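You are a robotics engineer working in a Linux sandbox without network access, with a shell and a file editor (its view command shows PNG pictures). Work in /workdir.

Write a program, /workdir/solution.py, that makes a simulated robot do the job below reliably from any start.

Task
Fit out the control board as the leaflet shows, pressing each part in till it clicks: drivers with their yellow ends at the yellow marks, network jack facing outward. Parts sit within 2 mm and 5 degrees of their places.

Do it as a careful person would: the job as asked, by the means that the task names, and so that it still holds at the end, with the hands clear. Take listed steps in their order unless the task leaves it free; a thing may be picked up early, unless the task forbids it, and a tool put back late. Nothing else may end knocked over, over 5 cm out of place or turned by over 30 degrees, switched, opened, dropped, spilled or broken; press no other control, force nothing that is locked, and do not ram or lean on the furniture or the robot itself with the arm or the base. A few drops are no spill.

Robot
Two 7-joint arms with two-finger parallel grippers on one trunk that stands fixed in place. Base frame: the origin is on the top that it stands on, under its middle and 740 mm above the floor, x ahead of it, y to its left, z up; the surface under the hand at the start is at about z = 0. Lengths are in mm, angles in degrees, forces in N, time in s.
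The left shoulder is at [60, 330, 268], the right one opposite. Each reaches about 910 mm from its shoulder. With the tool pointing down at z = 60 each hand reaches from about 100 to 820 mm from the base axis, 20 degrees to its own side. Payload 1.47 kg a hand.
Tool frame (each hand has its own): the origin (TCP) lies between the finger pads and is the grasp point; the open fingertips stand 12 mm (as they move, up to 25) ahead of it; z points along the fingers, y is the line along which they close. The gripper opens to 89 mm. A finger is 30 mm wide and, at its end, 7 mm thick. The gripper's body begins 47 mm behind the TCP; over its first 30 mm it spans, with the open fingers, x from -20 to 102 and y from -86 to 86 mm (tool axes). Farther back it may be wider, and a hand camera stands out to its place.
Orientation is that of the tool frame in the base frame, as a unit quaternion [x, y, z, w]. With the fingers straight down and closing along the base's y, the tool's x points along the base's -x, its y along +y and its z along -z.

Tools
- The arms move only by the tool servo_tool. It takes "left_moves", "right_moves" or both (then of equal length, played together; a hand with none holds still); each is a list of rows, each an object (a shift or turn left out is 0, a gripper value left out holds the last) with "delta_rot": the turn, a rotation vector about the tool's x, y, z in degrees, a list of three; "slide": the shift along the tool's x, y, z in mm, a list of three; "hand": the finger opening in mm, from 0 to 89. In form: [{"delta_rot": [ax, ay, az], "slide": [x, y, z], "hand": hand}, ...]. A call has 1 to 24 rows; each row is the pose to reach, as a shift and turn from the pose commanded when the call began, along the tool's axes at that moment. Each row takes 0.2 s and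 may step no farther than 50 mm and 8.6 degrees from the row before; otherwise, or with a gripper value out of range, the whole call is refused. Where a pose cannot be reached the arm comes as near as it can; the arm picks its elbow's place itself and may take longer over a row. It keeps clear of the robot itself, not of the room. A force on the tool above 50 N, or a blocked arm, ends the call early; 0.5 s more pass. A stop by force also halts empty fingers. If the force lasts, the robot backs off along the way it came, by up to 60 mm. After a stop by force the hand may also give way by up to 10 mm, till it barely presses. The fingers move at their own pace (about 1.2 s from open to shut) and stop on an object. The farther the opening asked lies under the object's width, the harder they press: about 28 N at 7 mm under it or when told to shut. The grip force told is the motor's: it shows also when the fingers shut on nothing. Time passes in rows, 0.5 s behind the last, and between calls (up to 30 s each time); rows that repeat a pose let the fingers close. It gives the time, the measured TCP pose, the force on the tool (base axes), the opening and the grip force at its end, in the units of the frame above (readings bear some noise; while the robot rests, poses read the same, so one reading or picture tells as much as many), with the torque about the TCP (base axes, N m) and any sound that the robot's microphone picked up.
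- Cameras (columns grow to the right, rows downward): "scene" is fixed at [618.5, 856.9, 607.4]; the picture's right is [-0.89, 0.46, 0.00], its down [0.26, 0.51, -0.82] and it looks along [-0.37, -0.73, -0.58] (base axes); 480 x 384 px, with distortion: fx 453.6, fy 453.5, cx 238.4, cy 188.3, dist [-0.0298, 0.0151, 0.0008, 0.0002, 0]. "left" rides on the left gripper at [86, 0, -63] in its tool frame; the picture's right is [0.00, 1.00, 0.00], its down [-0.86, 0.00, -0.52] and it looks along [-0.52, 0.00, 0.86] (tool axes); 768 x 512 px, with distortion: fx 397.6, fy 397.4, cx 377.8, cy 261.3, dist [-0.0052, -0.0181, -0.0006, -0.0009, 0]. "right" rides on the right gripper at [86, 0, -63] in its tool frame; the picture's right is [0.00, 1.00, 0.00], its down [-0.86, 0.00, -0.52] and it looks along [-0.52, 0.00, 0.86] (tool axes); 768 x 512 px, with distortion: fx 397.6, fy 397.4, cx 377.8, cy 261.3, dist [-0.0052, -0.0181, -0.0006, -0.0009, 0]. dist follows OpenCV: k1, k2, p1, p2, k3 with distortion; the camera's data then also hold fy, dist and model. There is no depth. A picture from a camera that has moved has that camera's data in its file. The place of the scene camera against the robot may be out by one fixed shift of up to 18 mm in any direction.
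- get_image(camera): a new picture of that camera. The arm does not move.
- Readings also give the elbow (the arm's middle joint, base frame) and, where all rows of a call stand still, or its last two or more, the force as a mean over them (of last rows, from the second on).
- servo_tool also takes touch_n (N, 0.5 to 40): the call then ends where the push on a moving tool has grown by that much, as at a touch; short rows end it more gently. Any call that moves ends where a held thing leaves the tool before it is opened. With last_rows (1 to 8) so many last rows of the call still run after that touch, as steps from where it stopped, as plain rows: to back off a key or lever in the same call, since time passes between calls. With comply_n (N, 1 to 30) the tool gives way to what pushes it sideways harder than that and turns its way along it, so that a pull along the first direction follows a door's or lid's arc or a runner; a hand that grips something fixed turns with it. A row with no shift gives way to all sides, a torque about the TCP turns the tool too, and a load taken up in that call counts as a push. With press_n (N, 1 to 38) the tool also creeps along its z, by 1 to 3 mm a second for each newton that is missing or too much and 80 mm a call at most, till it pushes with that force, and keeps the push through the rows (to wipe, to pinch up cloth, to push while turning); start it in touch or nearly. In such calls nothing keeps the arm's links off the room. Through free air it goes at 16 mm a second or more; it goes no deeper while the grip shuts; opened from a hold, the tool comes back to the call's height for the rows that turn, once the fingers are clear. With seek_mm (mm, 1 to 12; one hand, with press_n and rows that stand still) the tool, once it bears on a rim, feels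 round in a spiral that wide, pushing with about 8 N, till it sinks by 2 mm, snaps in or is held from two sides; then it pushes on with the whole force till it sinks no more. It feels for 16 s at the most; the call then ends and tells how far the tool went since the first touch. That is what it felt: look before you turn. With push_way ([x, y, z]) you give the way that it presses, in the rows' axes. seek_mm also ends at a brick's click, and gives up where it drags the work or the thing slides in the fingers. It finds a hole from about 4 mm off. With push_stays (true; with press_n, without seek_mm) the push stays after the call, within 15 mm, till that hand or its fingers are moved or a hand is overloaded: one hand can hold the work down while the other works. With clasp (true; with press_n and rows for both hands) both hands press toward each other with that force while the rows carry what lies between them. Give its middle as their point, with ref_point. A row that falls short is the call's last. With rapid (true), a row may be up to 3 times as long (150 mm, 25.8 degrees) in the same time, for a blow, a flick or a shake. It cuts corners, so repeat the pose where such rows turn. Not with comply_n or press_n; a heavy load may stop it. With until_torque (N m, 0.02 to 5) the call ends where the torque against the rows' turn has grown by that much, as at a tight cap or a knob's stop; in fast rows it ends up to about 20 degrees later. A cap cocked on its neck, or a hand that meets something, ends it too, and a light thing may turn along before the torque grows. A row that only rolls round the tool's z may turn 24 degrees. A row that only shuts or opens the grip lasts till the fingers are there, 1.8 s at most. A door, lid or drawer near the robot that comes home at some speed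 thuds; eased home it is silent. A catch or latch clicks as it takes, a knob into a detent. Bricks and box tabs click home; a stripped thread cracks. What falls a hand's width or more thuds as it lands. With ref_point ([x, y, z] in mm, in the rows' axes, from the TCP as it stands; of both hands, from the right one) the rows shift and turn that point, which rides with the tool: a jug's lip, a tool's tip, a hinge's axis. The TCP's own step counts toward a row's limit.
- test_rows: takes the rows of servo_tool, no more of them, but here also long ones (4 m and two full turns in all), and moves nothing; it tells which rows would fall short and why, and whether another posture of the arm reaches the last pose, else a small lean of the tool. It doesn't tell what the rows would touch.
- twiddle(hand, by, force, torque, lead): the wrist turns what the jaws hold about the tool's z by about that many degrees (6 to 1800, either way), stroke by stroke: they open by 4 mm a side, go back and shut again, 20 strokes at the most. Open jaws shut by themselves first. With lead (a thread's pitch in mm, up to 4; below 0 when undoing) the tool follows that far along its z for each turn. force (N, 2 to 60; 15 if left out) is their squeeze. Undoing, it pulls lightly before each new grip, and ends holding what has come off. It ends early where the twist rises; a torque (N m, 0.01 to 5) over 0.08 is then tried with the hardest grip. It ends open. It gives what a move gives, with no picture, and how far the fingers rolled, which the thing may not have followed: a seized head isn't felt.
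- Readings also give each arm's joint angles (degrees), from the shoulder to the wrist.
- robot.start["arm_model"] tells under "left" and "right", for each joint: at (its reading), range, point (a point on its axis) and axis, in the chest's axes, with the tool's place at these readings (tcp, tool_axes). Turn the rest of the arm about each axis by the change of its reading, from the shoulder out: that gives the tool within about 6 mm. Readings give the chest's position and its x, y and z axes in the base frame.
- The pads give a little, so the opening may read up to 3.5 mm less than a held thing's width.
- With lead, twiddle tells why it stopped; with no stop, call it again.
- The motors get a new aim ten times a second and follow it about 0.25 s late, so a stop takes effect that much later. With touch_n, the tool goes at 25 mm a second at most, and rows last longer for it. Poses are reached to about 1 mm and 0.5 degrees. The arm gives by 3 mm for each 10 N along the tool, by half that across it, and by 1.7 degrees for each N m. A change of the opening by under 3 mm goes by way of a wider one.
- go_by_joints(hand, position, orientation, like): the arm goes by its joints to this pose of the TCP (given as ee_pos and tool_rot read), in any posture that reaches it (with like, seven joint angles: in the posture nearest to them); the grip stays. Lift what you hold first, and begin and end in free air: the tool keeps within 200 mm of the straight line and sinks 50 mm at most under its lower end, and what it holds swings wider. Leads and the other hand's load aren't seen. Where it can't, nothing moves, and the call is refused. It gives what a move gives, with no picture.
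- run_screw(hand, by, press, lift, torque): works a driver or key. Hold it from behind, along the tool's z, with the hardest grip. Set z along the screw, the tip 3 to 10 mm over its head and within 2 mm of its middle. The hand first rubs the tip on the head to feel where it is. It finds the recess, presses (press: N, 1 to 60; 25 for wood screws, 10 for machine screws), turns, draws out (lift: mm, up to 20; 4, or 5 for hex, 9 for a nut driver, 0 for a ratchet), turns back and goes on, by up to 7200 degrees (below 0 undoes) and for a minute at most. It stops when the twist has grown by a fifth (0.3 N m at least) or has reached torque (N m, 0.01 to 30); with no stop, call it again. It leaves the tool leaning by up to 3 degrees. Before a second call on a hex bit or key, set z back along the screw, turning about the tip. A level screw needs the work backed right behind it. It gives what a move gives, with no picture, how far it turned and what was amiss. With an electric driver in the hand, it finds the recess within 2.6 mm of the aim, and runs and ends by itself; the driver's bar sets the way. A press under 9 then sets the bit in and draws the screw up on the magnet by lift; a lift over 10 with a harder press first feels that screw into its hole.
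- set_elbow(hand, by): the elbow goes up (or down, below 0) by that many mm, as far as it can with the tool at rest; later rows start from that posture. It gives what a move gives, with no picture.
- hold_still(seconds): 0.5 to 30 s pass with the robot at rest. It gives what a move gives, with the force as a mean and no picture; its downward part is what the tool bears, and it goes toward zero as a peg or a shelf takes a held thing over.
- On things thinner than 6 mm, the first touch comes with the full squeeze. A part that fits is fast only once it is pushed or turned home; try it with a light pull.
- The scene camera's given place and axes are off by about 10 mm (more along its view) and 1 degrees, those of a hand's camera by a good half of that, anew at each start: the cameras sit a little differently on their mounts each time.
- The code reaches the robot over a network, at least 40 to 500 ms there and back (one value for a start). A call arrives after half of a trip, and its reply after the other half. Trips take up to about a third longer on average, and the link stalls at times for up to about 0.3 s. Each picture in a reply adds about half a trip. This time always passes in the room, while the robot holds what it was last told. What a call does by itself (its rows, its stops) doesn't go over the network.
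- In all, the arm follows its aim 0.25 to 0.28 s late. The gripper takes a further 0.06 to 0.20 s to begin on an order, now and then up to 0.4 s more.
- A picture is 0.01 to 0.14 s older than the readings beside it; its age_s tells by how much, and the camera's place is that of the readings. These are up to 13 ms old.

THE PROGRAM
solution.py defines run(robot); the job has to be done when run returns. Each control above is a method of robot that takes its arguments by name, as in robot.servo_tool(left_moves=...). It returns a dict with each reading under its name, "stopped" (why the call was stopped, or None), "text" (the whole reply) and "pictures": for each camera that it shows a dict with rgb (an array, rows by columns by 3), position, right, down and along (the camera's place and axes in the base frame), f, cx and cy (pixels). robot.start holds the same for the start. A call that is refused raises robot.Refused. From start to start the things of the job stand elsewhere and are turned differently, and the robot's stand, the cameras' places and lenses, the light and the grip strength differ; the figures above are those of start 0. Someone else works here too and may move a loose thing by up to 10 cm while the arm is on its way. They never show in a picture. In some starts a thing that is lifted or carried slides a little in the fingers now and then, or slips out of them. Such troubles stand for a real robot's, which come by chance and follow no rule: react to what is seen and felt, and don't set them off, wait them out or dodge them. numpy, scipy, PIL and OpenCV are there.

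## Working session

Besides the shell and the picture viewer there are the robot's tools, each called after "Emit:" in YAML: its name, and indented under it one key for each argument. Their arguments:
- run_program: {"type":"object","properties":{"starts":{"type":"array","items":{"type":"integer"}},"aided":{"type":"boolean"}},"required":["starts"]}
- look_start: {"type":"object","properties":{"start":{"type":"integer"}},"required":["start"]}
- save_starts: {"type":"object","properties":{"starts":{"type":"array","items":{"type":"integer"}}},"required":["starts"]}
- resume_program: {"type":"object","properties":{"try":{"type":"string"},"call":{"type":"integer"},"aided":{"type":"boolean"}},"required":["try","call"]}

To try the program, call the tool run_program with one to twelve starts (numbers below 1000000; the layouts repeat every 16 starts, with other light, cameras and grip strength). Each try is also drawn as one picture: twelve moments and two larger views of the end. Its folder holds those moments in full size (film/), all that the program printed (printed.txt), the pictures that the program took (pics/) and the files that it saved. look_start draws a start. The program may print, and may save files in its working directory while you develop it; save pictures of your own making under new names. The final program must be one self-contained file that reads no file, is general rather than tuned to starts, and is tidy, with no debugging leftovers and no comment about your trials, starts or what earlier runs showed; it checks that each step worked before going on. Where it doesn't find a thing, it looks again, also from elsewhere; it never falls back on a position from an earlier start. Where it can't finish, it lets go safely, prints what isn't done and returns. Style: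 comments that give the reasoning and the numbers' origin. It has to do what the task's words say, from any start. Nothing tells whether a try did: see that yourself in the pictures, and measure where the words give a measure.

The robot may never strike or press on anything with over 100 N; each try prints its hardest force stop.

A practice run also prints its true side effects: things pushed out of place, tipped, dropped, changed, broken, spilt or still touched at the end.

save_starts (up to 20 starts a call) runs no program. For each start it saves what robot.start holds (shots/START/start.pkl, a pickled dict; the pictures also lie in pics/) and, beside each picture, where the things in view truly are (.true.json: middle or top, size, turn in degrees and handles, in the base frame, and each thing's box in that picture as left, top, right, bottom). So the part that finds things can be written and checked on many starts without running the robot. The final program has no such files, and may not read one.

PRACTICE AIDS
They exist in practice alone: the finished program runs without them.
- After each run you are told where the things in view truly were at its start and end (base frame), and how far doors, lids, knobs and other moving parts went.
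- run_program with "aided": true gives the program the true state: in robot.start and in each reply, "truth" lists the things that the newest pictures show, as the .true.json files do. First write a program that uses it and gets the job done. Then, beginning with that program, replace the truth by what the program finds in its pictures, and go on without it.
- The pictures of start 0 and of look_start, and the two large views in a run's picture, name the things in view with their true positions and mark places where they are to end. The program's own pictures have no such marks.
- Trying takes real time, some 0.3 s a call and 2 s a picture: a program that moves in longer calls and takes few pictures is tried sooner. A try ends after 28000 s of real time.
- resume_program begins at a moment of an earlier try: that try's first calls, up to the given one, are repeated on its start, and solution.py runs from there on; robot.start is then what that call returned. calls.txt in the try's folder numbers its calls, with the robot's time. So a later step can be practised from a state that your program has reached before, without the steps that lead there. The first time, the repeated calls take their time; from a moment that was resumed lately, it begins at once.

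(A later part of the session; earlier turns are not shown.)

```bash
cd /workdir && cat src/job.py
```

```text
from plan import *

# ---------------------------------------------------------------------------------------------------------------------
# Looking
# ---------------------------------------------------------------------------------------------------------------------

CLOSE, FAR = 190, 440  # camera distances: half a millimetre a pixel for locating, and about one for searching
Stance = namedtuple('Stance', 'cost arm q camera')


class Lookout:
    """Takes the hand cameras where they are needed. One arm works at a time while the other is parked."""

    def __init__(self, robot, scene, arms):
        self.robot, self.scene, self.arms = robot, scene, arms
        for arm in arms:
            arm.table = USUAL_TABLE
            for camera in ('scene', arm.other.side, arm.side):
                arm.table = table_colour(robot.start['pictures'][camera]['rgb'], arm.table)

    def photo(self, arm):
        picture = self.robot.get_image(camera=arm.side)['pictures'][arm.side]
        arm.table = table_colour(picture['rgb'], arm.table)
        mine, theirs = hand_solids(round(arm.opening))[IN_SIGHT], hand_solids(round(arm.other.opening))
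        robot = np.vstack([TRUNK, arm.body(hand=mine), arm.other.body(hand=theirs)])
        return Photo(picture, arm.mount, arm.table, robot)

    @staticmethod
    def blockers(stance):
        """What of the robot would be before the camera."""
        arm = stance.arm
        return np.vstack([TRUNK, arm.body(stance.q, arm.hand()[IN_SIGHT]), arm.other.body(arm.other.parking)])

    def stances(self, arms, targets, distances, pitches, heading_step, aim=(0, 0)):
        """Free postures that show a target at a place of the picture (aim, as tangents); the cost is the way there."""
        found, turns = [], [facing(heading, pitch) for heading in range(0, 360, heading_step) for pitch in pitches]
        for arm in arms:
            tools = [Pose(target - R @ arm.camera(distance * unit([*aim, 1])), R)
                     for target in targets for distance in distances for R in turns]
            q = arm.chain.solve(tools)
            room = arm.room_for(q, np.vstack([arm.surroundings(), LOW]))
            costs = strain(q) + 0.3 * np.abs(q - arm.q).max(1) + 0.6 * (not arm.other.parked())
            found += [Stance(costs[k], arm, q[k], tools[k] * arm.camera) for k in np.flatnonzero(room > 12)]
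        return found

    def visit(self, stances):
        """(arm, photo) from the best stance to which there is a way."""
        for stance in sorted(stances, key=lambda stance: stance.cost)[:6]:
            try:
                stance.arm.go(stance.q)
            except NoWay:
                continue
            return stance.arm, self.photo(stance.arm)
        raise NoWay('no view of the place can be had')

    def look_at(self, target, distance, earlier=(), arms=None, aim=(0, 0)):
        """(arm, photo) of a place: unhidden, and at best 32 degrees off the vertical, so that top and sides show,
        and 48 degrees away from the earlier photos, so that together they give the depth."""
        stances, solids, distances = [], self.scene.contents()[0], (distance, 1.35 * distance)
        for stance in self.stances(arms or self.arms, [target], distances, (-25, -10, 0, 12), 15, aim):
            way, far = unit(stance.camera.p - target), np.linalg.norm(stance.camera.p - target)
            likeness = max((way @ unit(photo.pose.p - target) for photo in earlier), default=0)
            slant, nearest = np.degrees(np.arccos([way[2], min(likeness, 1)]))
            cost = 0.05 * abs(slant - 32) + 0.1 * max(48 - nearest, 0) + 3 * far / distance
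            stances.append(stance._replace(cost=stance.cost + cost))
        ring = target + np.array([[9 * np.cos(a), 9 * np.sin(a), -4] for a in np.arange(8) * np.pi / 4])
        return self.visit([stance._replace(cost=stance.cost + 3 * hidden(ring, stance.camera.p, solids).mean()
                                           + 9 * hidden(ring, stance.camera.p, self.blockers(stance)).mean())
                           for stance in sorted(stances, key=lambda stance: stance.cost)[:80]])

    def survey(self, distance, least):
        """(arm, photo) that shows the most unseen cells, a cost of 1 counting as 12; None if none shows `least`."""
        unseen, solids = self.scene.unseen, self.scene.contents()[0]
        if len(unseen) < least:
            return None
        stances = self.stances(self.arms, unseen[::len(unseen) // 12 + 1], [distance], (-15, 0), 30)
        stances.sort(key=lambda stance: 12 * stance.cost - in_view(unseen, stance.camera, NOTHING).sum())
        gains = [in_view(unseen, stance.camera, np.vstack([solids, self.blockers(stance)])).sum()
                 for stance in stances[:150]]
        log('survey', len(unseen), max(gains, default=0))
        stances = [stance._replace(cost=12 * stance.cost - gain)
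                   for stance, gain in zip(stances, gains) if gain >= least]
        return self.visit(stances) if stances else None

    def get_bearings(self):
        """Finds board, leaflet and rack, calibrates the cameras, and gathers hints of the parts."""
        scene, shots = self.scene, []
        for arm in self.arms:  # high over the leaflet, and with the fingers near enough to pass through tight places
            arm.line(arm.aim.moved(UP * max(360 - arm.aim.p[2], 0)), opening=30)
        # From 480 mm a photo takes in about 900 by 600 mm; these aims cover what both hands can reach.
        for target in ((330, 180, 0), (330, 180, 0), (450, 350, 0), (300, 0, 0), (500, 100, 0)):
            shots.append(self.look_at(np.array(target), 480, [photo for _, photo in shots], self.arms[:1]))
            scene.find_board(shots[-1][1])
            if scene.board:
                break
        else:
            raise Trouble('the board is not to be seen')
        scene.unseen = scene.cells(450)
        scene.cross_off(shots[-1][1])
        while len(shots) < 9 and (shot := self.survey(FAR, 45)):
            shots.append(shot)
            scene.cross_off(shot[1])
        wide = [photo for _, photo in shots]
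        scene.calibrate(self.arms, shots)
        scene.find_fixtures(wide)
        if not scene.sheet:
            raise Trouble('the leaflet is not to be seen')
        # Now the hands may come low. Only with the board off the picture's middle do a camera's turns come apart.
        for arm in sorted(self.arms, key=Arm.parked):
            earlier = []
            for distance, aim in ((290, (-0.42, -0.15)), (230, (0, -0.1)), (290, (0.42, -0.15)), (260, (0, -0.25))):
                shots.append(self.look_at(scene.board.p, distance, earlier, [arm], aim))
                earlier.append(shots[-1][1])
        if min(scene.calibrate(self.arms, shots)) < 3:
            raise Trouble('the cameras cannot be calibrated')
        scene.find_fixtures(wide)
        scene.unseen = scene.cells(450)
        for _, photo in shots:
            scene.update(photo)
        log('hints', len(scene.unseen), [(hint.middle.round().tolist(), max(hint.fits, key=hint.fits.get).name) for hint in scene.hints])

    def examine(self, hint):
        """Looks at a hint from two sides, and makes out its part and the neighbours that both photos show."""
        scene, photos, sightings = self.scene, [], []
        for _ in range(2):
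            photos.append(self.look_at(hint.middle, CLOSE, photos)[1])
            sightings += scene.update(photos[-1])
            near = [other for other in scene.hints if alike(other, hint, 35)]
            if not near:
                log('nothing at', hint.middle)
                if np.isfinite(hint.distance):  # it was a trick of the light, which would come again
                    scene.dismiss(hint)
                return
            hint = min(near, key=lambda other: apart(other.middle, hint.middle))
        # Coloured parts go first, as their grey pieces give hints of their own.
        for other in sorted(scene.hints, key=lambda it: (FUSE_COVER in it.fits, apart(it.middle, hint.middle))):
            places = [new.middle for new in sightings if alike(new, other, 16)]
            if other in scene.hints and (other is hint or (len(places) > 1 and apart(other.middle, hint.middle) < 60)):
                if not scene.identify(photos, np.mean(places or [hint.middle], 0), other.fits) and other is hint:
                    scene.dismiss(hint)

    def examine_all(self, matters):
        """Examines the hints for whose place `matters` holds."""
        for _ in range(6):
            if hints := [hint for hint in self.scene.hints if matters(hint.middle)]:
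                self.examine(hints[0])

    def find(self, kind):
        """A loose part of a kind. With no hint left, what is unseen is searched, then everything again from nearer."""
        scene, distance = self.scene, FAR
        for _ in range(60):
            things = [thing for thing in scene.loose() if thing.kind is kind]
            hints = [hint for hint in scene.hints if kind in hint.fits]
            if things:
                return min(things, key=lambda thing: apart(thing.middle, scene.board.p))
            if hints:
                self.examine(max(hints, key=lambda hint: 2 * hint.fits[kind] - max(hint.fits.values())))
            elif shot := self.survey(distance, 2):
                scene.update(shot[1])
            elif distance == FAR:
                distance, scene.unseen, scene.dismissed = 0.75 * FAR, scene.cells(450), []
            else:
                break
        raise Trouble(f'no {kind.name} is to be found')

    def inspect(self, things, photos):
        """A fitted part that neither these photos nor two close ones show in its seat counts as loose again."""
        for thing in things:
            closer = []
            while not any(self.scene.confirm(thing, photo) for photo in closer[-1:] or photos):
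                if len(closer) == 2:
                    self.scene.lose(thing)
                    raise Trouble(f'the {thing.kind.name} is not in its seat')
                closer.append(self.look_at(thing.middle, CLOSE, closer)[1])
            photos = photos + closer

    def check_board(self):
        """Looks over all that is fitted, but for the fuses once the cover hides them."""
        things = self.scene.fitted()
        if any(thing.kind is FUSE_COVER for thing in things):
            things = [thing for thing in things if thing.kind not in (BLUE_FUSE, RED_FUSE)]
        self.inspect(things, [self.look_at(self.scene.board.p, 1.3 * CLOSE)[1]])


# ---------------------------------------------------------------------------------------------------------------------
# The job
# ---------------------------------------------------------------------------------------------------------------------

# Joint angles at which each arm is off the bench's middle, the leaflet and the other arm's way.
PARKS = {'left': (40, 0, -95, 90, 0, 90, 0), 'right': (35, -38, 0, 123, 0, 95, 0)}
TOUCH = 8  # N: far over the readings' noise of 1 N, yet harmless to a part
PRESS = 20  # N: a part clicks at under 10, and the pads, which squeeze with 28, hold this much
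DRAG = 14  # N: over what a pinned part needs to slide; more would be forcing it
RISKY = 9.5  # a plan that costs more is put off if the part can be brought to a better place
ATTEMPTS = 14  # for each step, counting the moves that only prepare it


class Job:
    def __init__(self, robot):
        self.robot, self.scene, self.trouble = robot, Scene(), None
        self.arms = [Arm(robot, side, self.scene, parking) for side, parking in PARKS.items()]
        self.arms[0].other, self.arms[1].other = self.arms[::-1]
        self.planner, self.lookout = Planner(self.scene, self.arms), Lookout(robot, self.scene, self.arms)

    # Taking hold and letting go

    def close_on(self, arm, thing, grasp, spare):
        """From the waiting pose the hand opens, goes in and takes hold, most exactly where bite or room are scant."""
        tool, opening = thing.pose * grasp.pose, grasp.width + 2 * spare
        arm.settle(tool * Pose([0, 0, -24]), 1.0, opening=opening)
        try:
            arm.settle(tool, 0.35 if grasp.bite < 7 or spare < 4 else 0.8, touch_n=TOUCH)
        except Trouble:
            if np.linalg.norm(arm.pose.p - tool.p) > 1.5:  # a touch on the bench at the very end does no harm
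                raise
        miss = (tool.inv() * arm.pose).p * [1, 0, 1]  # along y the fingers centre the part
        arm.grip(grasp.width - 8)  # 7 mm under the width give the full squeeze
        log('closed', arm.side, arm.opening, grasp.width, miss, arm.force)
        if not arm.pinches(grasp):
            arm.let_go(opening)
            raise Trouble(f'the fingers missed the {thing.kind.name}')
        arm.grasp, arm.load, thing.held = grasp._replace(pose=grasp.pose * Pose(miss)), thing, True

    def wait_at(self, hold, pose):
        """Goes to a pose next to a hold; if that fails, the next plan prefers another hold."""
        arm = hold.arm
        try:
            arm.go(arm.chain.solve([pose], hold.q)[0])
        except NoWay:
            self.planner.failures.append((arm, hold.place * hold.grasp.pose))
            raise

    def approach(self, thing, hold):
        """Goes to the waiting pose, and makes sure that nobody has moved the part or put another next to it."""
        arm, scene = hold.arm, self.scene
        self.wait_at(hold, thing.pose * hold.grasp.pose * BACK)
        photo = self.lookout.photo(arm)
        if not scene.confirm(thing, photo):
            scene.lose(thing)
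            scene.update(photo)
            raise Trouble(f'the {thing.kind.name} is no longer where it was')
        scene.update(photo)
        if thing not in scene.things or any(apart(hint.middle, thing.middle) < 45 for hint in scene.hints):
            raise Trouble(f'something has changed next to the {thing.kind.name}')

    @contextmanager
    def or_leave(self, thing, hold):
        """After a trouble the part is left where it is, to be looked at again and taken in another way."""
        arm, tool = hold.arm, thing.pose * hold.grasp.pose
        try:
            yield
        except Trouble:
            self.planner.failures.append((arm, tool))
            self.scene.lose(thing)
            if arm.load:
                arm.let_go(hold.grasp.width + 2 * hold.spare)
            raise

    def take(self, thing, hold):
        """Takes hold of a part where it lies, and slides it along the hold's way."""
        arm = hold.arm
        self.approach(thing, hold)
        with self.or_leave(thing, hold):
            self.close_on(arm, thing, hold.grasp, hold.spare)
            if hold.way.any():
                arm.line(arm.aim.moved(hold.way), step=3, touch_n=DRAG)
                log('slid', arm.force, arm.opening)

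    def pick(self, thing, hold):
        """Takes and lifts a part, gently for the first 12 mm, in which it may be caught on something."""
        arm = hold.arm
        self.take(thing, hold)
        with self.or_leave(thing, hold):
            arm.line(arm.aim.moved(12 * UP), touch_n=DRAG)
        arm.line(arm.aim.moved(LIFT - 12 * UP))
        arm.check_load()

    def refit(self, arm, cameras):
        """Measures how the part sits in the hand: it can slide along the pads and turn between them, no more."""
        photos = [self.lookout.photo(camera) for camera in cameras]
        arm.check_load()
        thing, axes = arm.load, np.kron(np.eye(2), arm.pose.R)
        prior = axes @ np.diag(1 / np.square([0.7, 0.7, 0.7, 0.5, 1.5, 0.5])) @ axes.T
        looks = [self.scene.look(photo, [thing]) for photo in photos]
        match = Match(thing.shape, looks, thing.pose, prior, (4, 3, 2, 1.5))
        change = axes.T @ match.pose.since(thing.pose)
        log('refit', change, round(match.score), round(match.area), round(match.support, 2))
        thing.pose = thing.pose.moved(axes @ (change * [1, 0, 1, 0, 1, 0]))
        arm.grasp = arm.grasp._replace(pose=thing.pose.inv() * arm.pose)

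    def hand_over(self, thing, plan):
        giver, taker, grasp = plan.pick.arm, plan.fitting.arm, plan.fitting.grasp
        meetings = self.planner.meetings(plan.pick._replace(grasp=giver.grasp), plan.fitting, thing)
        for _, mine, theirs in islice(meetings, 4):
            try:
                giver.go(mine)
                self.refit(giver, [giver])
                taker.travel(taker.chain.solve([thing.pose * grasp.pose * BACK], theirs)[0])
                break
            except NoWay:
                log('no meeting', np.degrees(mine), np.degrees(theirs))
                continue
        else:
            raise Trouble('the hands find no place to meet')
        self.refit(giver, [taker, giver])
        for _ in range(8):  # if the part sits deeper in the giver's fingers than planned, the taker bites less
            if hand_gaps([giver.grasp], grasp)[0] > 0.4:
                break
            grasp = grasp._replace(pose=grasp.pose * Pose([0, 0, -0.3]))
        else:
            raise Trouble(f'the {thing.kind.name} leaves no room for the other hand')
        self.close_on(taker, thing, grasp, 4)
        giver.let_go(giver.grasp.width + 7)

    def press_home(self, hold):
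        """Presses the held part into its seat till it clicks, lets go and looks at it."""
        arm, seat, thing = hold.arm, hold.place, hold.arm.load
        self.wait_at(hold, (seat * arm.grasp.pose).moved(LIFT))
        entry = self.scene.entry(thing, seat)
        for _ in range(3):
            self.refit(arm, [arm])
            goal, arm.clicked = seat * arm.grasp.pose, False
            # A part that has slid down in the fingers meets its socket early, so the last millimetres go by touch.
            arm.settle(goal.moved(UP * (entry + 6)), 0.6, touch_n=TOUCH)
            if arm.slide(goal.moved(UP * (entry + 2)), touch_n=5) and np.linalg.norm(arm.force) < 3:
                arm.settle(arm.aim, 0.6)
            log('entry', entry, arm.pose.since(goal), arm.force)
            for _ in range(3):  # a seek may end part of the way down
                sunk = arm.seek(PRESS)
                log('pressed', arm.pose.since(goal), arm.force, arm.clicked)
                if arm.clicked or sunk < 3 or arm.pose.p[2] < goal.p[2]:
                    break
            if arm.clicked:
                break
            arm.line(arm.aim.moved(15 * UP))  # straight out of the socket first
            arm.line(goal.moved(LIFT))
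        else:
            raise Trouble(f'the {thing.kind.name} does not click in')
        arm.let_go(arm.grasp.width + 2 * hold.spare)
        thing.pose, thing.seated = seat, True
        photo = self.lookout.photo(arm)
        self.scene.update(photo)
        self.lookout.inspect([thing], [photo])

    def set_down(self, hold):
        arm, thing = hold.arm, hold.arm.load
        self.wait_at(hold, (hold.place * arm.grasp.pose).moved(LIFT))
        self.refit(arm, [arm])
        arm.slide(hold.place * arm.grasp.pose, touch_n=3)
        arm.let_go(arm.grasp.width + 10)
        self.scene.lose(thing)

    # Making room

    def shift(self, thing, limit=np.inf):
        """Takes a part to a better place; False if no grasp clearly cheaper than the limit does that."""
        pick, set_down = self.planner.shifting(thing) or (None, None)
        if pick is None or pick.cost > limit - 0.5:
            return False
        if set_down:
            self.pick(thing, pick)
            self.set_down(set_down)
        else:
            self.take(thing, pick)
            pick.arm.let_go(pick.grasp.width + 2 * pick.spare)
            self.scene.lose(thing)
        return True

    def nudge(self, thing):
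        """Pushes or drags a part out of a tight place; False if there is no way to."""
        hold = self.planner.nudging(thing)
        if hold is None:
            return False
        log('nudge', thing.kind.name, show(hold))
        arm, tool = hold.arm, thing.pose * hold.grasp.pose
        self.approach(thing, hold)
        with self.or_leave(thing, hold):
            arm.settle(tool * Pose([0, 0, -24]), 1.0, opening=0)
            if hold.grasp.area:
                arm.settle(tool.moved(3 * UP), 0.5, touch_n=TOUCH)
                arm.wipe(hold.way, TOUCH)
            else:
                arm.settle(tool, 0.5, touch_n=TOUCH)
                arm.line(tool.moved(hold.way), step=4, touch_n=TOUCH)
            arm.line(arm.aim.moved(LIFT - 2 * unit(hold.way)), opening=20)
        thing.pose = thing.pose.moved(hold.way)
        self.scene.lose(thing)
        return True

    def clear_board(self):
        """Takes off the board those loose parts that the steps before their own would hem in."""
        scene = self.scene
        self.lookout.examine_all(lambda place: scene.on_board(place, 10))
        for thing in [thing for thing in scene.loose() if scene.on_board(thing.middle, 10)]:
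            earlier = takewhile(lambda step: step[0] is not thing.kind, STEPS)
            imagined = [Thing(kind, scene.board * Pose(place)) for kind, place in earlier]
            scene.things += imagined
            plan = self.planner.fitting(thing, scene.board * Pose(STEPS[len(imagined)][1]))
            scene.things = [other for other in scene.things if other not in imagined]
            if (plan is None or plan.cost > RISKY) and not self.shift(thing):
                self.nudge(thing)

    # The steps

    def install(self, kind, place):
        """Fits a part, or makes one move that prepares for it."""
        scene, seat = self.scene, self.scene.board * Pose(place)
        thing = self.lookout.find(kind)
        self.lookout.examine_all(lambda spot: min(apart(spot, thing.middle), apart(spot, seat.p)) < 60)  # a hand's room
        if thing not in scene.things:
            return
        others, needed = [other for other in scene.loose() if other is not thing], placed(kind.shape.bulk, seat)[None]
        blocking = [other for other in others if clearance(needed, placed(other.shape.bulk, other.pose))[0] < 1]
        plan = None if blocking else self.planner.fitting(thing, seat)
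        if plan is None:
            nearby = [other for other in others
                      if min(apart(other.middle, thing.middle), apart(other.middle, seat.p)) < 50]
            if not any(move(other) for move in (self.shift, self.nudge) for other in blocking or [thing] + nearby):
                raise Trouble(f'the {kind.name} cannot be taken hold of')
        elif plan.cost <= RISKY or not self.shift(thing, plan.pick.cost):
            self.pick(thing, plan.pick)
            if plan.fitting.arm is not plan.pick.arm:
                self.hand_over(thing, plan)
            self.press_home(plan.fitting)

    def recover(self):
        """Frees the hands: a part that is gone may lie anywhere, and one still held is put down on a free spot."""
        scene = self.scene
        for arm in sorted(self.arms, key=lambda arm: arm.load is not None):  # an empty hand makes way first
            arm.aim = arm.pose
            if arm.load:
                arm.read(self.robot.hold_still(seconds=1))  # time for empty fingers to shut
            if arm.load and not arm.pinches(arm.grasp):
                scene.lose(arm.load)
                scene.unseen, arm.load = scene.cells(450), None
                arm.grip(10)
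            if arm.room_for(arm.q, np.vstack([scene.obstacles(), LOW, arm.other.body()]))[0] < 3:
                arm.slide(arm.aim.moved(LIFT) if arm.load else arm.aim * BACK)
        for arm in self.arms:
            if arm.load:
                hold = self.planner.set_down(arm, arm.load, arm.grasp)
                if hold is None:
                    raise Trouble(f'there is no place to put the {arm.load.kind.name} down')
                self.set_down(hold)

    def persist(self, attempts, action, *arguments):
        """Does something, freeing the hands first; True once it has passed without a trouble."""
        for _ in range(attempts):
            try:
                self.recover()
                action(*arguments)
                return True
            except (Trouble, self.robot.Refused) as trouble:
                self.trouble = trouble
                log('TROUBLE', trouble)
        return False

    def open_steps(self):
        taken = [self.scene.board.inv()(thing.pose.p) for thing in self.scene.fitted()]
        return [(kind, place) for kind, place in STEPS if not any(apart(np.array(place), other) < 1 for other in taken)]

    def work(self):
        """Always the leaflet's first open step. The board is looked over before the cover goes on, and at the end."""
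        if not self.persist(2, self.lookout.get_bearings):
            return
        self.persist(3, self.clear_board)
        attempts = Counter()
        while (steps := self.open_steps()) and attempts[steps[0]] < ATTEMPTS:
            log('=====', steps[0][0].name, steps[0][1])
            attempts[steps[0]] += 1
            self.persist(1, self.install, *steps[0])
            left = self.open_steps()
            if left != steps and (not left or left[0][0] is FUSE_COVER):
                self.persist(2, self.lookout.check_board)

    def finish(self):
        """Leaves the hands empty and clear, and tells what is not done."""
        for arm in self.arms:
            self.persist(3, arm.park)
            if arm.load:  # no free spot could be reached, so it goes down on what is under it
                with suppress(Trouble, self.robot.Refused):
                    arm.slide(arm.aim.moved(-UP * arm.load.floor), touch_n=3)
                    arm.let_go(arm.grasp.width + 10)
        if steps := self.open_steps():
            print('Not fitted:', ', '.join(kind.name for kind, _ in steps), f'({self.trouble})')


def run(robot):
    job = Job(robot)
    job.work()
    job.finish()
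```

```bash
cd /workdir && cat src/plan.py
```

```text
from scene import *

# ---------------------------------------------------------------------------------------------------------------------
# Planning. Ways of doing a thing are compared by costs: about 1 for each notable drawback, such as a shallow bite.
# ---------------------------------------------------------------------------------------------------------------------

# The tool's pose in the part's frame; the width between the pads, their area of contact (mm2), how deep the part lies
# between them, and how far that contact is off the part's axis. Grasps of one sort differ little.
Grasp = namedtuple('Grasp', 'pose width area bite lever sort')
# A grasp on a part in a place, with the fingers' spare room a side, the arm and its posture, and a level slide.
Hold = namedtuple('Hold', 'cost grasp place spare arm q way', defaults=(None, None, np.zeros(3)))
Plan = namedtuple('Plan', 'cost pick fitting')
LEANS = (0, -7, 7, -15, 15, -25, 25, -35, 35, -45, 45)
SPARES = {2.0: 2.0, 3.0: 0.7, 4.0: 0.2, 5.0: 0.0}  # their costs; the hand meets a pose to about 1 mm
SIDES = (Pose(), HALF_TURN)  # the same grasp, with the camera on the one side or the other


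@cache
def thickness(shape, axis):
    """Points on a 0.5 mm grid across an axis, and at each the part's two ends along the axis."""
    across = np.delete(range(3), axis)
    grid = np.array(list(product(*(np.arange(shape.lo[:, k].min() + 0.25, shape.hi[:, k].max(), 0.5) for k in across))))
    inside = ((grid[:, None] > shape.lo[:, across]) & (grid[:, None] < shape.hi[:, across])).all(2)
    grid, inside = grid[inside.any(1)], inside[inside.any(1)]
    return (np.insert(grid, axis, 0, 1), np.where(inside, shape.lo[:, axis], np.inf).min(1),
            np.where(inside, shape.hi[:, axis], -np.inf).max(1))


def pinches(shape, axis, z, offset, depths):
    """Grasps that close along an axis, the fingers pointing along z, set aside by an offset, their tips at depths."""
    cells, lo, hi = thickness(shape, axis)
    y = np.eye(3)[axis]
    x = np.cross(y, z)
    origin = (shape.middle @ x + offset) * x
    # The pads stop on the thickest spot that they cover or nearly cover, and touch what is within 0.8 mm of it.
    inside = np.minimum(15 - np.abs((cells - origin) @ x), depths[:, None] - cells @ z)
    low, high = np.where(inside > -0.7, lo, np.inf).min(1), np.where(inside > -0.7, hi, -np.inf).max(1)
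    touched = (inside > 0) & (lo < low[:, None] + 0.8) & (hi > high[:, None] - 0.8)
    bites, areas = (inside * touched).max(1), touched.sum(1) / 4
    for k in np.flatnonzero((bites > 1.6) & (areas > 7.5)):  # less would be lost in the errors of eye and hand
        width = round(high[k] - low[k], 1)
        pose = Pose(origin + (low[k] + high[k]) / 2 * y + (depths[k] - tip(max(width, 16))) * z, np.c_[x, y, z])
        lever = np.linalg.norm(cells[touched[k], :2].mean(0))
        yield Grasp(pose, width, areas[k], bites[k], lever, (axis, *z.round(2), round(offset / 8)))


def grasps(shape, pose, leans=LEANS, across=1.5, along=1.5):
    """The ways to take a part that lies so from within 50 degrees of above, the fingers 0.6 mm over its floor."""
    down, floor = -pose.R[2], pose(shape.corners)[:, 2].min() + 0.6
    for axis, y in enumerate(np.eye(3)):
        if abs(down @ y) > 0.75:
            continue
        for z in turn(np.outer(leans, y)) @ unit(down - (down @ y) * y):
            if down @ z <= 0.64:
                continue
            x, nearest = np.cross(y, z), (shape.corners @ z).min()
            offsets = np.arange(15 + np.ptp(shape.corners @ x) / 2 - 3, 2, -across)  # down to 3 mm of overlap
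            for offset in np.r_[0, offsets, -offsets]:
                lowest = (pose((shape.middle @ x + offset) * x + shape.middle * y)[2] - 15 * abs(down @ x)
                          - (shape.bulk[12 + axis] + 12) * abs(down @ y))  # the fingers' lowest corner at depth 0
                deepest = min((lowest - floor) / (down @ z), nearest + 14)
                if deepest > nearest + 1.6:
                    yield from pinches(shape, axis, z, offset, np.arange(deepest, nearest + 1.6, -along))


def tilt(tool):
    return np.degrees(np.arccos(np.clip(-tool.R[2, 2], -1, 1)))


def strain(q):
    """The cost of postures: a forearm rolled aside, an elbow or a wrist nearly straight."""
    return (0.3 * np.abs(q[..., 4]) + 2 * np.maximum(np.radians(75) - q[..., 3], 0)
            + 3 * np.maximum(np.radians(22) - q[..., 5], 0))


def pick_cost(grasp, lean):
    return 15 / min(grasp.area, 100) + 4 / min(grasp.bite, 8) + 0.025 * lean + 0.1 * abs(grasp.sort[-1])


def press_cost(grasp, lean):
    """Pressing asks more of a grasp than carrying, and would twist a part that is held off its axis."""
    return 60 / min(grasp.area, 140) + 8 / min(grasp.bite, 10) + 0.08 * lean + 0.2 * grasp.lever


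def best(items):
    return min(filter(None, items), key=lambda item: item.cost, default=None)


def best_of_each(items, sort):
    """The cheapest item of each sort, in the order of their costs."""
    chosen = {}
    for item in sorted(items, key=lambda item: item.cost):
        chosen.setdefault(sort(item), item)
    return list(chosen.values())


def hand_gaps(givers, taker, givers_part=FINGERS, takers_part=FINGERS):
    """The room between two hands on one part, each opened as far as it needs to come or go."""
    theirs = np.array([placed(hand_solids(grasp.width + 7, grasp.width)[givers_part], grasp.pose) for grasp in givers])
    return clearance(theirs, placed(hand_solids(taker.width + 8, taker.width)[takers_part], taker.pose), 6.0)


class Planner:
    def __init__(self, scene, arms):
        self.scene, self.arms, self.failures = scene, arms, []

    def fingered(self, options, thing, rating, sink=0.0):
        """For each (place, grasp) the hold with the most spare room, or None if the fingers have not 0.7 mm to spare.

        `sink` is how much lower they may come while pressing.
        """
        tools = [place * grasp.pose for place, grasp in options]
        obstacles = self.scene.obstacles([thing], fine=True)[1:]  # the grasps themselves keep off the bench
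        todo, holds = np.array([k for k, tool in enumerate(tools) if tilt(tool) < 51], int), [None] * len(options)
        for spare, cost in SPARES.items():
            if not len(todo):
                break
            hands = (hand_solids(options[k][1].width + 2 * spare, options[k][1].width, 0.5 * spare - 1) for k in todo)
            fingers = np.array([placed(hand[FINGERS], tools[k].moved(-sink * UP)) for hand, k in zip(hands, todo)])
            todo = todo[clearance(fingers, obstacles, 1.0) > 0.7]
            for k in todo:
                place, grasp = options[k]
                holds[k] = Hold(cost + rating(grasp, tilt(tools[k])), grasp, place, spare)
        return holds

    def reached(self, arm, holds, side, thing):
        """Each hold with the arm's posture, or None unless the arm gets there and away with 6 mm to spare."""
        if not holds:
            return []
        holds = [hold._replace(grasp=hold.grasp._replace(pose=hold.grasp.pose * side), arm=arm) for hold in holds]
        tools, obstacles = [hold.place * hold.grasp.pose for hold in holds], arm.surroundings([thing])
        palm = hand_solids(max(hold.grasp.width + 2 * hold.spare for hold in holds))[PALM]
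        q = arm.chain.solve(tools)
        room = arm.room_for(q, obstacles, palm)
        for away in (lambda k: tools[k] * BACK, lambda k: tools[k].moved(holds[k].way + LIFT),
                     lambda k: tools[k].moved(holds[k].way)):
            todo = np.flatnonzero(room > 6)
            if len(todo):
                postures = arm.chain.solve([away(k) for k in todo], q[todo])
                room[todo] = np.minimum(room[todo], arm.room_for(postures, obstacles, palm))
        todo, found = np.flatnonzero(room > 6), [None] * len(holds)
        if len(todo):
            # The robot itself may refuse to come within 35 mm of the other arm's column and shoulder.
            crowded = clearance(arm.chain.solids(q[todo], palm), arm.other.body(arm.other.parking)[:3], 40.0) < 35
            for k, cost in zip(todo, strain(q[todo]) + 15 / room[todo] - 0.5 + 3 * crowded):
                found[k] = holds[k]._replace(cost=holds[k].cost + cost + self.grudge(arm, tools[k]), q=q[k])
        return found

    def reached_by_any(self, holds, thing):
        return [hold for arm, side in product(self.arms, SIDES)
                for hold in self.reached(arm, holds, side, thing) if hold]

    def grudge(self, arm, tool):
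        """What has failed is tried again only for lack of a better way."""
        return 2.0 * sum(who is arm and apart(old.p, tool.p) < 30 and np.abs(old.R - tool.R).max() < 0.2
                         for who, old in self.failures)

    def picks(self, thing):
        """The holds on a part where it lies; for a pinned one, with the best slide that the fingers can follow."""
        options = [(thing.pose, grasp) for grasp in grasps(thing.shape, thing.pose)]
        holds = list(filter(None, self.fingered(options, thing, pick_cost)))
        if not holds or not self.scene.pinned(thing):
            return holds
        fingers = np.array([placed(hand_solids(hold.grasp.width)[FINGERS], hold.place * hold.grasp.pose)
                            for hold in holds])
        obstacles, todo, found = self.scene.obstacles([thing], fine=True)[1:], np.arange(len(holds)), []
        for cost, way in self.exits(thing)[:8]:
            free = todo
            for shift in np.linspace(0, way, int(np.linalg.norm(way) / 4) + 2):
                free = free[clearance(fingers[free] + np.pad(shift, (0, 13)), obstacles, 1.0) > 0.7]
            found += [holds[k]._replace(cost=holds[k].cost + cost, way=way) for k in free]
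            todo = np.setdiff1d(todo, free)
        return found

    def exits(self, thing):
        """(cost, shift) of the straight, level slides that take a pinned part 4 mm clear of the PCB, best first."""
        board, bulk = placed(BOARD.solids, self.scene.board), placed(thing.shape.bulk, thing.pose)
        others = np.vstack([self.scene.obstacles([thing, BOARD], fine=True)[1:], board[2:]])
        steps, ways = np.arange(0, 200, 2.0), []
        for direction in yaws(range(0, 360, 5))[:, 0]:
            bulks = shifted(bulk, np.outer(steps, direction))
            end = np.argmax(clearance(bulks, board[:1], 5.0) > 4)
            room = clearance(bulks[:end + 1], others, 4.0)
            if room.min() > min(room[0] - 0.3, 0.7):  # it may be touching something to begin with
                ways.append((steps[end] / 100 + 1 - room.mean() / 4, direction * steps[end]))
        return sorted(ways, key=lambda way: way[0])

    def direct(self, thing, seat, picks):
        """The best plan with one grasp for both, firm and upright enough to press with."""
        options = [(pick, way) for pick in picks for way in thing.kind.turns
                   if pick.grasp.area > 25 and tilt(seat * pick.grasp.pose) < 27]
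        fittings = self.fingered([(seat * way, pick.grasp) for pick, way in options], thing, press_cost, sink=1.5)
        pairs = [Plan(pick.cost + fitting.cost, pick, fitting)
                 for (pick, _), fitting in zip(options, fittings) if fitting]
        pairs = best_of_each(pairs, lambda pair: (pair.pick.grasp.sort, pair.fitting.place.R[0, 0]))
        plans = []
        for arm, side in product(self.arms, SIDES):  # the arm that is already out is preferred
            both = zip(self.reached(arm, [pair.pick for pair in pairs], side, thing),
                       self.reached(arm, [pair.fitting for pair in pairs], side, thing))
            plans += [Plan(pick.cost + fitting.cost + 0.2 * arm.parked(), pick, fitting)
                      for pick, fitting in both if pick and fitting]
        return best(plans)

    def handover(self, thing, seat, picks):
        """The best plan in which one hand picks the part up by a side or its pins and the other takes it by its top."""
        picks = best_of_each([pick for pick in picks if pick.grasp.pose.R[2, 2] > -0.6],
                             lambda pick: (pick.grasp.sort, round(pick.grasp.pose.inv().p[0], 1)))
        if not picks:
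            return None
        options = [(seat * way, grasp) for grasp in grasps(thing.shape, seat, leans=[0], across=6, along=0.8)
                   if grasp.area > 40 and grasp.bite > 4 and grasp.lever < 4 for way in thing.kind.turns]
        pairs = []
        for fitting in filter(None, self.fingered(options, thing, press_cost, sink=1.5)):
            gaps = hand_gaps([pick.grasp for pick in picks], fitting.grasp)
            pairs += [Plan(pick.cost + fitting.cost, pick, fitting) for pick, gap in zip(picks, gaps) if gap > 0.6]
        pairs = best_of_each(pairs, lambda pair: (pair.pick.grasp.sort[:-1], pair.fitting.grasp.sort[0],
                                                  pair.fitting.place.R[0, 0]))
        plans = []
        for arm in self.arms:
            givers = [self.reached(arm, [pair.pick for pair in pairs], side, thing) for side in SIDES]
            takers = [self.reached(arm.other, [pair.fitting for pair in pairs], side, thing) for side in SIDES]
            for pick, fitting in (both for one, other in product(givers, takers) for both in zip(one, other)):
                if pick and fitting and all(hand_gaps([pick.grasp], fitting.grasp, *parts)[0] > 5
                                            for parts in ((PALM, np.s_[:]), (np.s_[:], PALM))):
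                    plans.append(Plan(pick.cost + fitting.cost + 2, pick, fitting))  # 2 for the handover itself
        # Finding a place to meet is slow, so it is done once for each way that the hands stand to each other.
        plans = best_of_each(plans, lambda plan: (
            plan.pick.arm, *(plan.pick.grasp.pose.R.T @ plan.fitting.grasp.pose.R).round(2).ravel()))
        found = []
        for cost, pick, fitting in plans[:16]:
            if not found or cost < best(found).cost:
                meetings = islice(self.meetings(pick, fitting, thing), 1)
                found += [Plan(cost + more, pick, fitting) for more, _, _ in meetings]
        return best(found)

    def meetings(self, pick, fitting, thing):
        """(cost, giver's posture, taker's posture) for passing a part, best first.

        They are drawn round the way in which each hand leans from its own side, low over bare bench so that a part
        that slips does not go far. Either hand must be able to back off with 22 mm to spare.
        """
        giver, taker, chance, n = pick.arm, fitting.arm, np.random.default_rng(0), 1500
        a, b = pick.grasp.pose.R[:, 2], fitting.grasp.pose.R[:, 2]
        toward = unit(taker.chain.points[0] - giver.chain.points[0])
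        level = Rotation.align_vectors([-UP, toward], [a + b, a - b])[0].as_matrix()
        spots = self.free_spots(self.scene.board.p, [thing])[:80]
        R = yaws(chance.uniform(-110, 110, n)) @ turn(chance.normal(size=(n, 3)) * [20, 20, 0]) @ level
        p = spots[chance.integers(len(spots), size=n)] + chance.uniform(60, 150, n)[:, None] * UP
        places, obstacles = list(map(Pose, p, R)), np.vstack([self.scene.obstacles([thing]), LOW])
        qa, qb = (hold.arm.chain.solve([place * hold.grasp.pose for place in places]) for hold in (pick, fitting))
        costs = strain(qa) + strain(qb) + (p[:, 2] - 60) / 200
        for k in np.argsort(costs)[:min(200, np.isfinite(costs).sum())]:
            sweeps = [np.vstack([q, hold.arm.chain.solve([places[k] * hold.grasp.pose * BACK], q)])
                      for hold, q in ((pick, qa[k]), (fitting, qb[k]))]
            rooms = (arm.room_for(mine, np.vstack([obstacles, arm.other.body(theirs[0], NOTHING)]), hand_solids(40))
                     for arm, mine, theirs in ((giver, *sweeps), (taker, *sweeps[::-1])))
            if all(room.min() > 22 for room in rooms):
                yield costs[k], qa[k], qb[k]

    def fitting(self, thing, seat):
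        """The best plan, or None if the part can't be fitted from where it lies. Below 8, no handover does better."""
        picks = self.picks(thing)
        plan = self.direct(thing, seat, picks)
        if plan is None or plan.cost > 8:
            plan = best([plan, self.handover(thing, seat, picks)])
        log('plan', thing.kind.name, plan and (round(plan[0], 1), show(plan[1]), show(plan[2])))
        return plan

    def free_spots(self, near, without):
        """Places with 100 mm of bare bench, first those that are near and where both arms work with ease."""
        spots = self.scene.cells(420) * [1, 1, 0]
        posts = shifted(block(-15, 15, -15, 15, 0, 100, 35), spots)
        spots = spots[clearance(posts, self.scene.obstacles(without)[1:], 5.0) > 0]
        reach = np.array([apart(spots, arm.chain.points[0]) for arm in self.arms])
        return spots[np.argsort(apart(spots, near) + 5 * np.abs(reach - np.clip(reach, 260, 560)).sum(0))]

    def set_down(self, arm, thing, grasp):
        """The best hold that puts a part on a free spot, so that it rests or else just as it hangs; or None."""
        shape, spots = thing.shape, self.free_spots(thing.middle, [])[:8]
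        hanging = facing(0) @ grasp.pose.R.T
        for ways in (rests(shape), [(hanging, -((shape.corners - shape.middle) @ hanging[2]).min())]):
            options = [(Pose(spot + (height + 0.6) * UP, yaw @ R) * Pose(-shape.middle), grasp)
                       for R, height in ways for spot in spots for yaw in yaws(range(0, 360, 30))]
            holds = list(filter(None, self.fingered(options, thing, lambda _, lean: 0.03 * lean)))
            if holds := list(filter(None, self.reached(arm, holds, Pose(), thing))):
                return min(holds, key=lambda hold: hold.cost + 0.2 * apart(spots, hold.place(shape.middle)).argmin())
        return None

    def shifting(self, thing):
        """(pick, set-down) that takes a part to a free spot, or None.

        A part pinned far in is only slid to the PCB's rim, where a better grasp has room; it has no set-down.
        """
        picks = self.reached_by_any(best_of_each(self.picks(thing), lambda pick: pick.grasp.sort), thing)
        for pick in sorted(picks, key=lambda pick: pick.cost)[:10]:
            inside = [shift for shift in np.linspace(0, pick.way, 50)
                      if np.linalg.norm(shift) > 5 and self.scene.over_pcb(thing.middle + shift)]
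            if inside:
                log('drag', thing.kind.name, show(pick), inside[-1])
                return pick._replace(way=inside[-1]), None
            if set_down := self.set_down(pick.arm, thing, pick.grasp):
                log('shift', thing.kind.name, show(pick), show(set_down))
                return pick, set_down
        return None

    def pushes(self, thing, heading):
        """(cost, grasp) for the shut fingers standing 2 mm behind a part, 1 mm over its floor.

        Either a finger's back (8 mm off the TCP) or both fingers' sides (15 mm) do the pushing.
        """
        bulk = placed(thing.shape.bulk, thing.pose)
        for lean, (roll, front) in product((0, 20, 35), ((0, 8), (90, 15))):
            edge = Pose([*thing.middle[:2], thing.floor + 1], self.scene.board.R @ facing(heading) @ turn([lean, 0, 0]))
            tool = edge * Pose([0, -front, -tip(16)], turn([0, 0, roll]))
            back = np.outer(np.arange(0, -40, -1), unit(edge.R[:, 1] * [1, 1, 0]))
            behind = back[np.argmax(clearance(shifted(placed(hand_solids(0)[FINGERS], tool), back), bulk, 3.0) > 2)]
            yield 0.5 + 0.02 * lean + roll / 90, Grasp(thing.pose.inv() * tool.moved(behind), 0, 0, 0, 0, None)

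    def presses(self, thing):
        """(cost, grasp) for the shut fingertips, 30 by 14 mm, lying flat on 30 mm2 or more of a part's top.

        They grip better than the bench does, so the part then follows them whichever way they go.
        """
        points, upward = thing.pose(thing.shape.skin[0]), thing.shape.skin[1] @ thing.pose.R[2]
        top = points[:, 2].max()
        upward = np.maximum(upward, 0) * (points[:, 2] > top - 1)
        for heading, x, y in product(range(0, 180, 30), (0, -9, 9, -17, 17), (0, -5, 5, -10, 10)):
            tool = Pose([*thing.middle[:2], top], self.scene.board.R @ facing(heading)) * Pose([x, y, -tip(16)])
            area = upward @ (np.abs(tool.inv()(points)[:, :2]) < (14, 6)).all(1)
            if area > 30:
                yield 60 / area, Grasp(thing.pose.inv() * tool, 0, area, 0, 0, None)

    def nudging(self, thing):
        """A push or a drag with the shut fingers that takes a part to where there is more room round it, or None."""
        obstacles = self.scene.obstacles([thing], fine=True)
        obstacles = obstacles[tops(obstacles) > thing.floor + 0.8]
        solids, post = placed(thing.shape.solids, thing.pose), rod(thing.middle, thing.middle + 110 * UP, 0)[None]

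        def finger_gaps(grasp, steps):
            return clearance(shifted(placed(hand_solids(0)[FINGERS], thing.pose * grasp.pose), steps), obstacles, 2.0)

        holds, presses = [], [press for press in self.presses(thing) if finger_gaps(press[1], np.zeros((1, 3)))[0] > 1]
        presses = sorted(presses, key=lambda press: press[0])[::len(presses) // 20 + 1]
        for heading in range(0, 360, 15):
            steps = np.outer(np.arange(0, 120, 3), self.scene.board.R @ facing(heading)[:, 1])
            gaps = clearance(shifted(solids, steps), obstacles, 2.0)
            steps = steps[np.cumprod(gaps > min(gaps[0] - 0.3, 0.5)) > 0]  # it may be touching something to begin with
            room = clearance(shifted(post, steps), obstacles, 60.0)
            for cost, grasp in [*self.pushes(thing, heading), *presses] if room.max() > room[0] + 3 else []:
                gain = (room - room[0]) * np.cumprod(finger_gaps(grasp, steps) > 0.7)
                if gain.max() > 3:
                    holds.append(Hold(cost - gain.max() / 12, grasp, thing.pose, 0, way=steps[gain.argmax()]))
        return best(self.reached_by_any(holds, thing))
#DEV


def show(hold):
    g = hold.grasp
    return '%s c%.1f w%.1f a%.0f b%.1f lev%.1f sp%.0f tilt%.0f tcp%s q%s %s' % (hold.arm.side[0], hold.cost, g.width, g.area, g.bite, g.lever, hold.spare, tilt(hold.place * g.pose), g.pose.p.round(1), np.degrees(hold.q).round(), hold.way.round() if hold.way.any() else '')
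```

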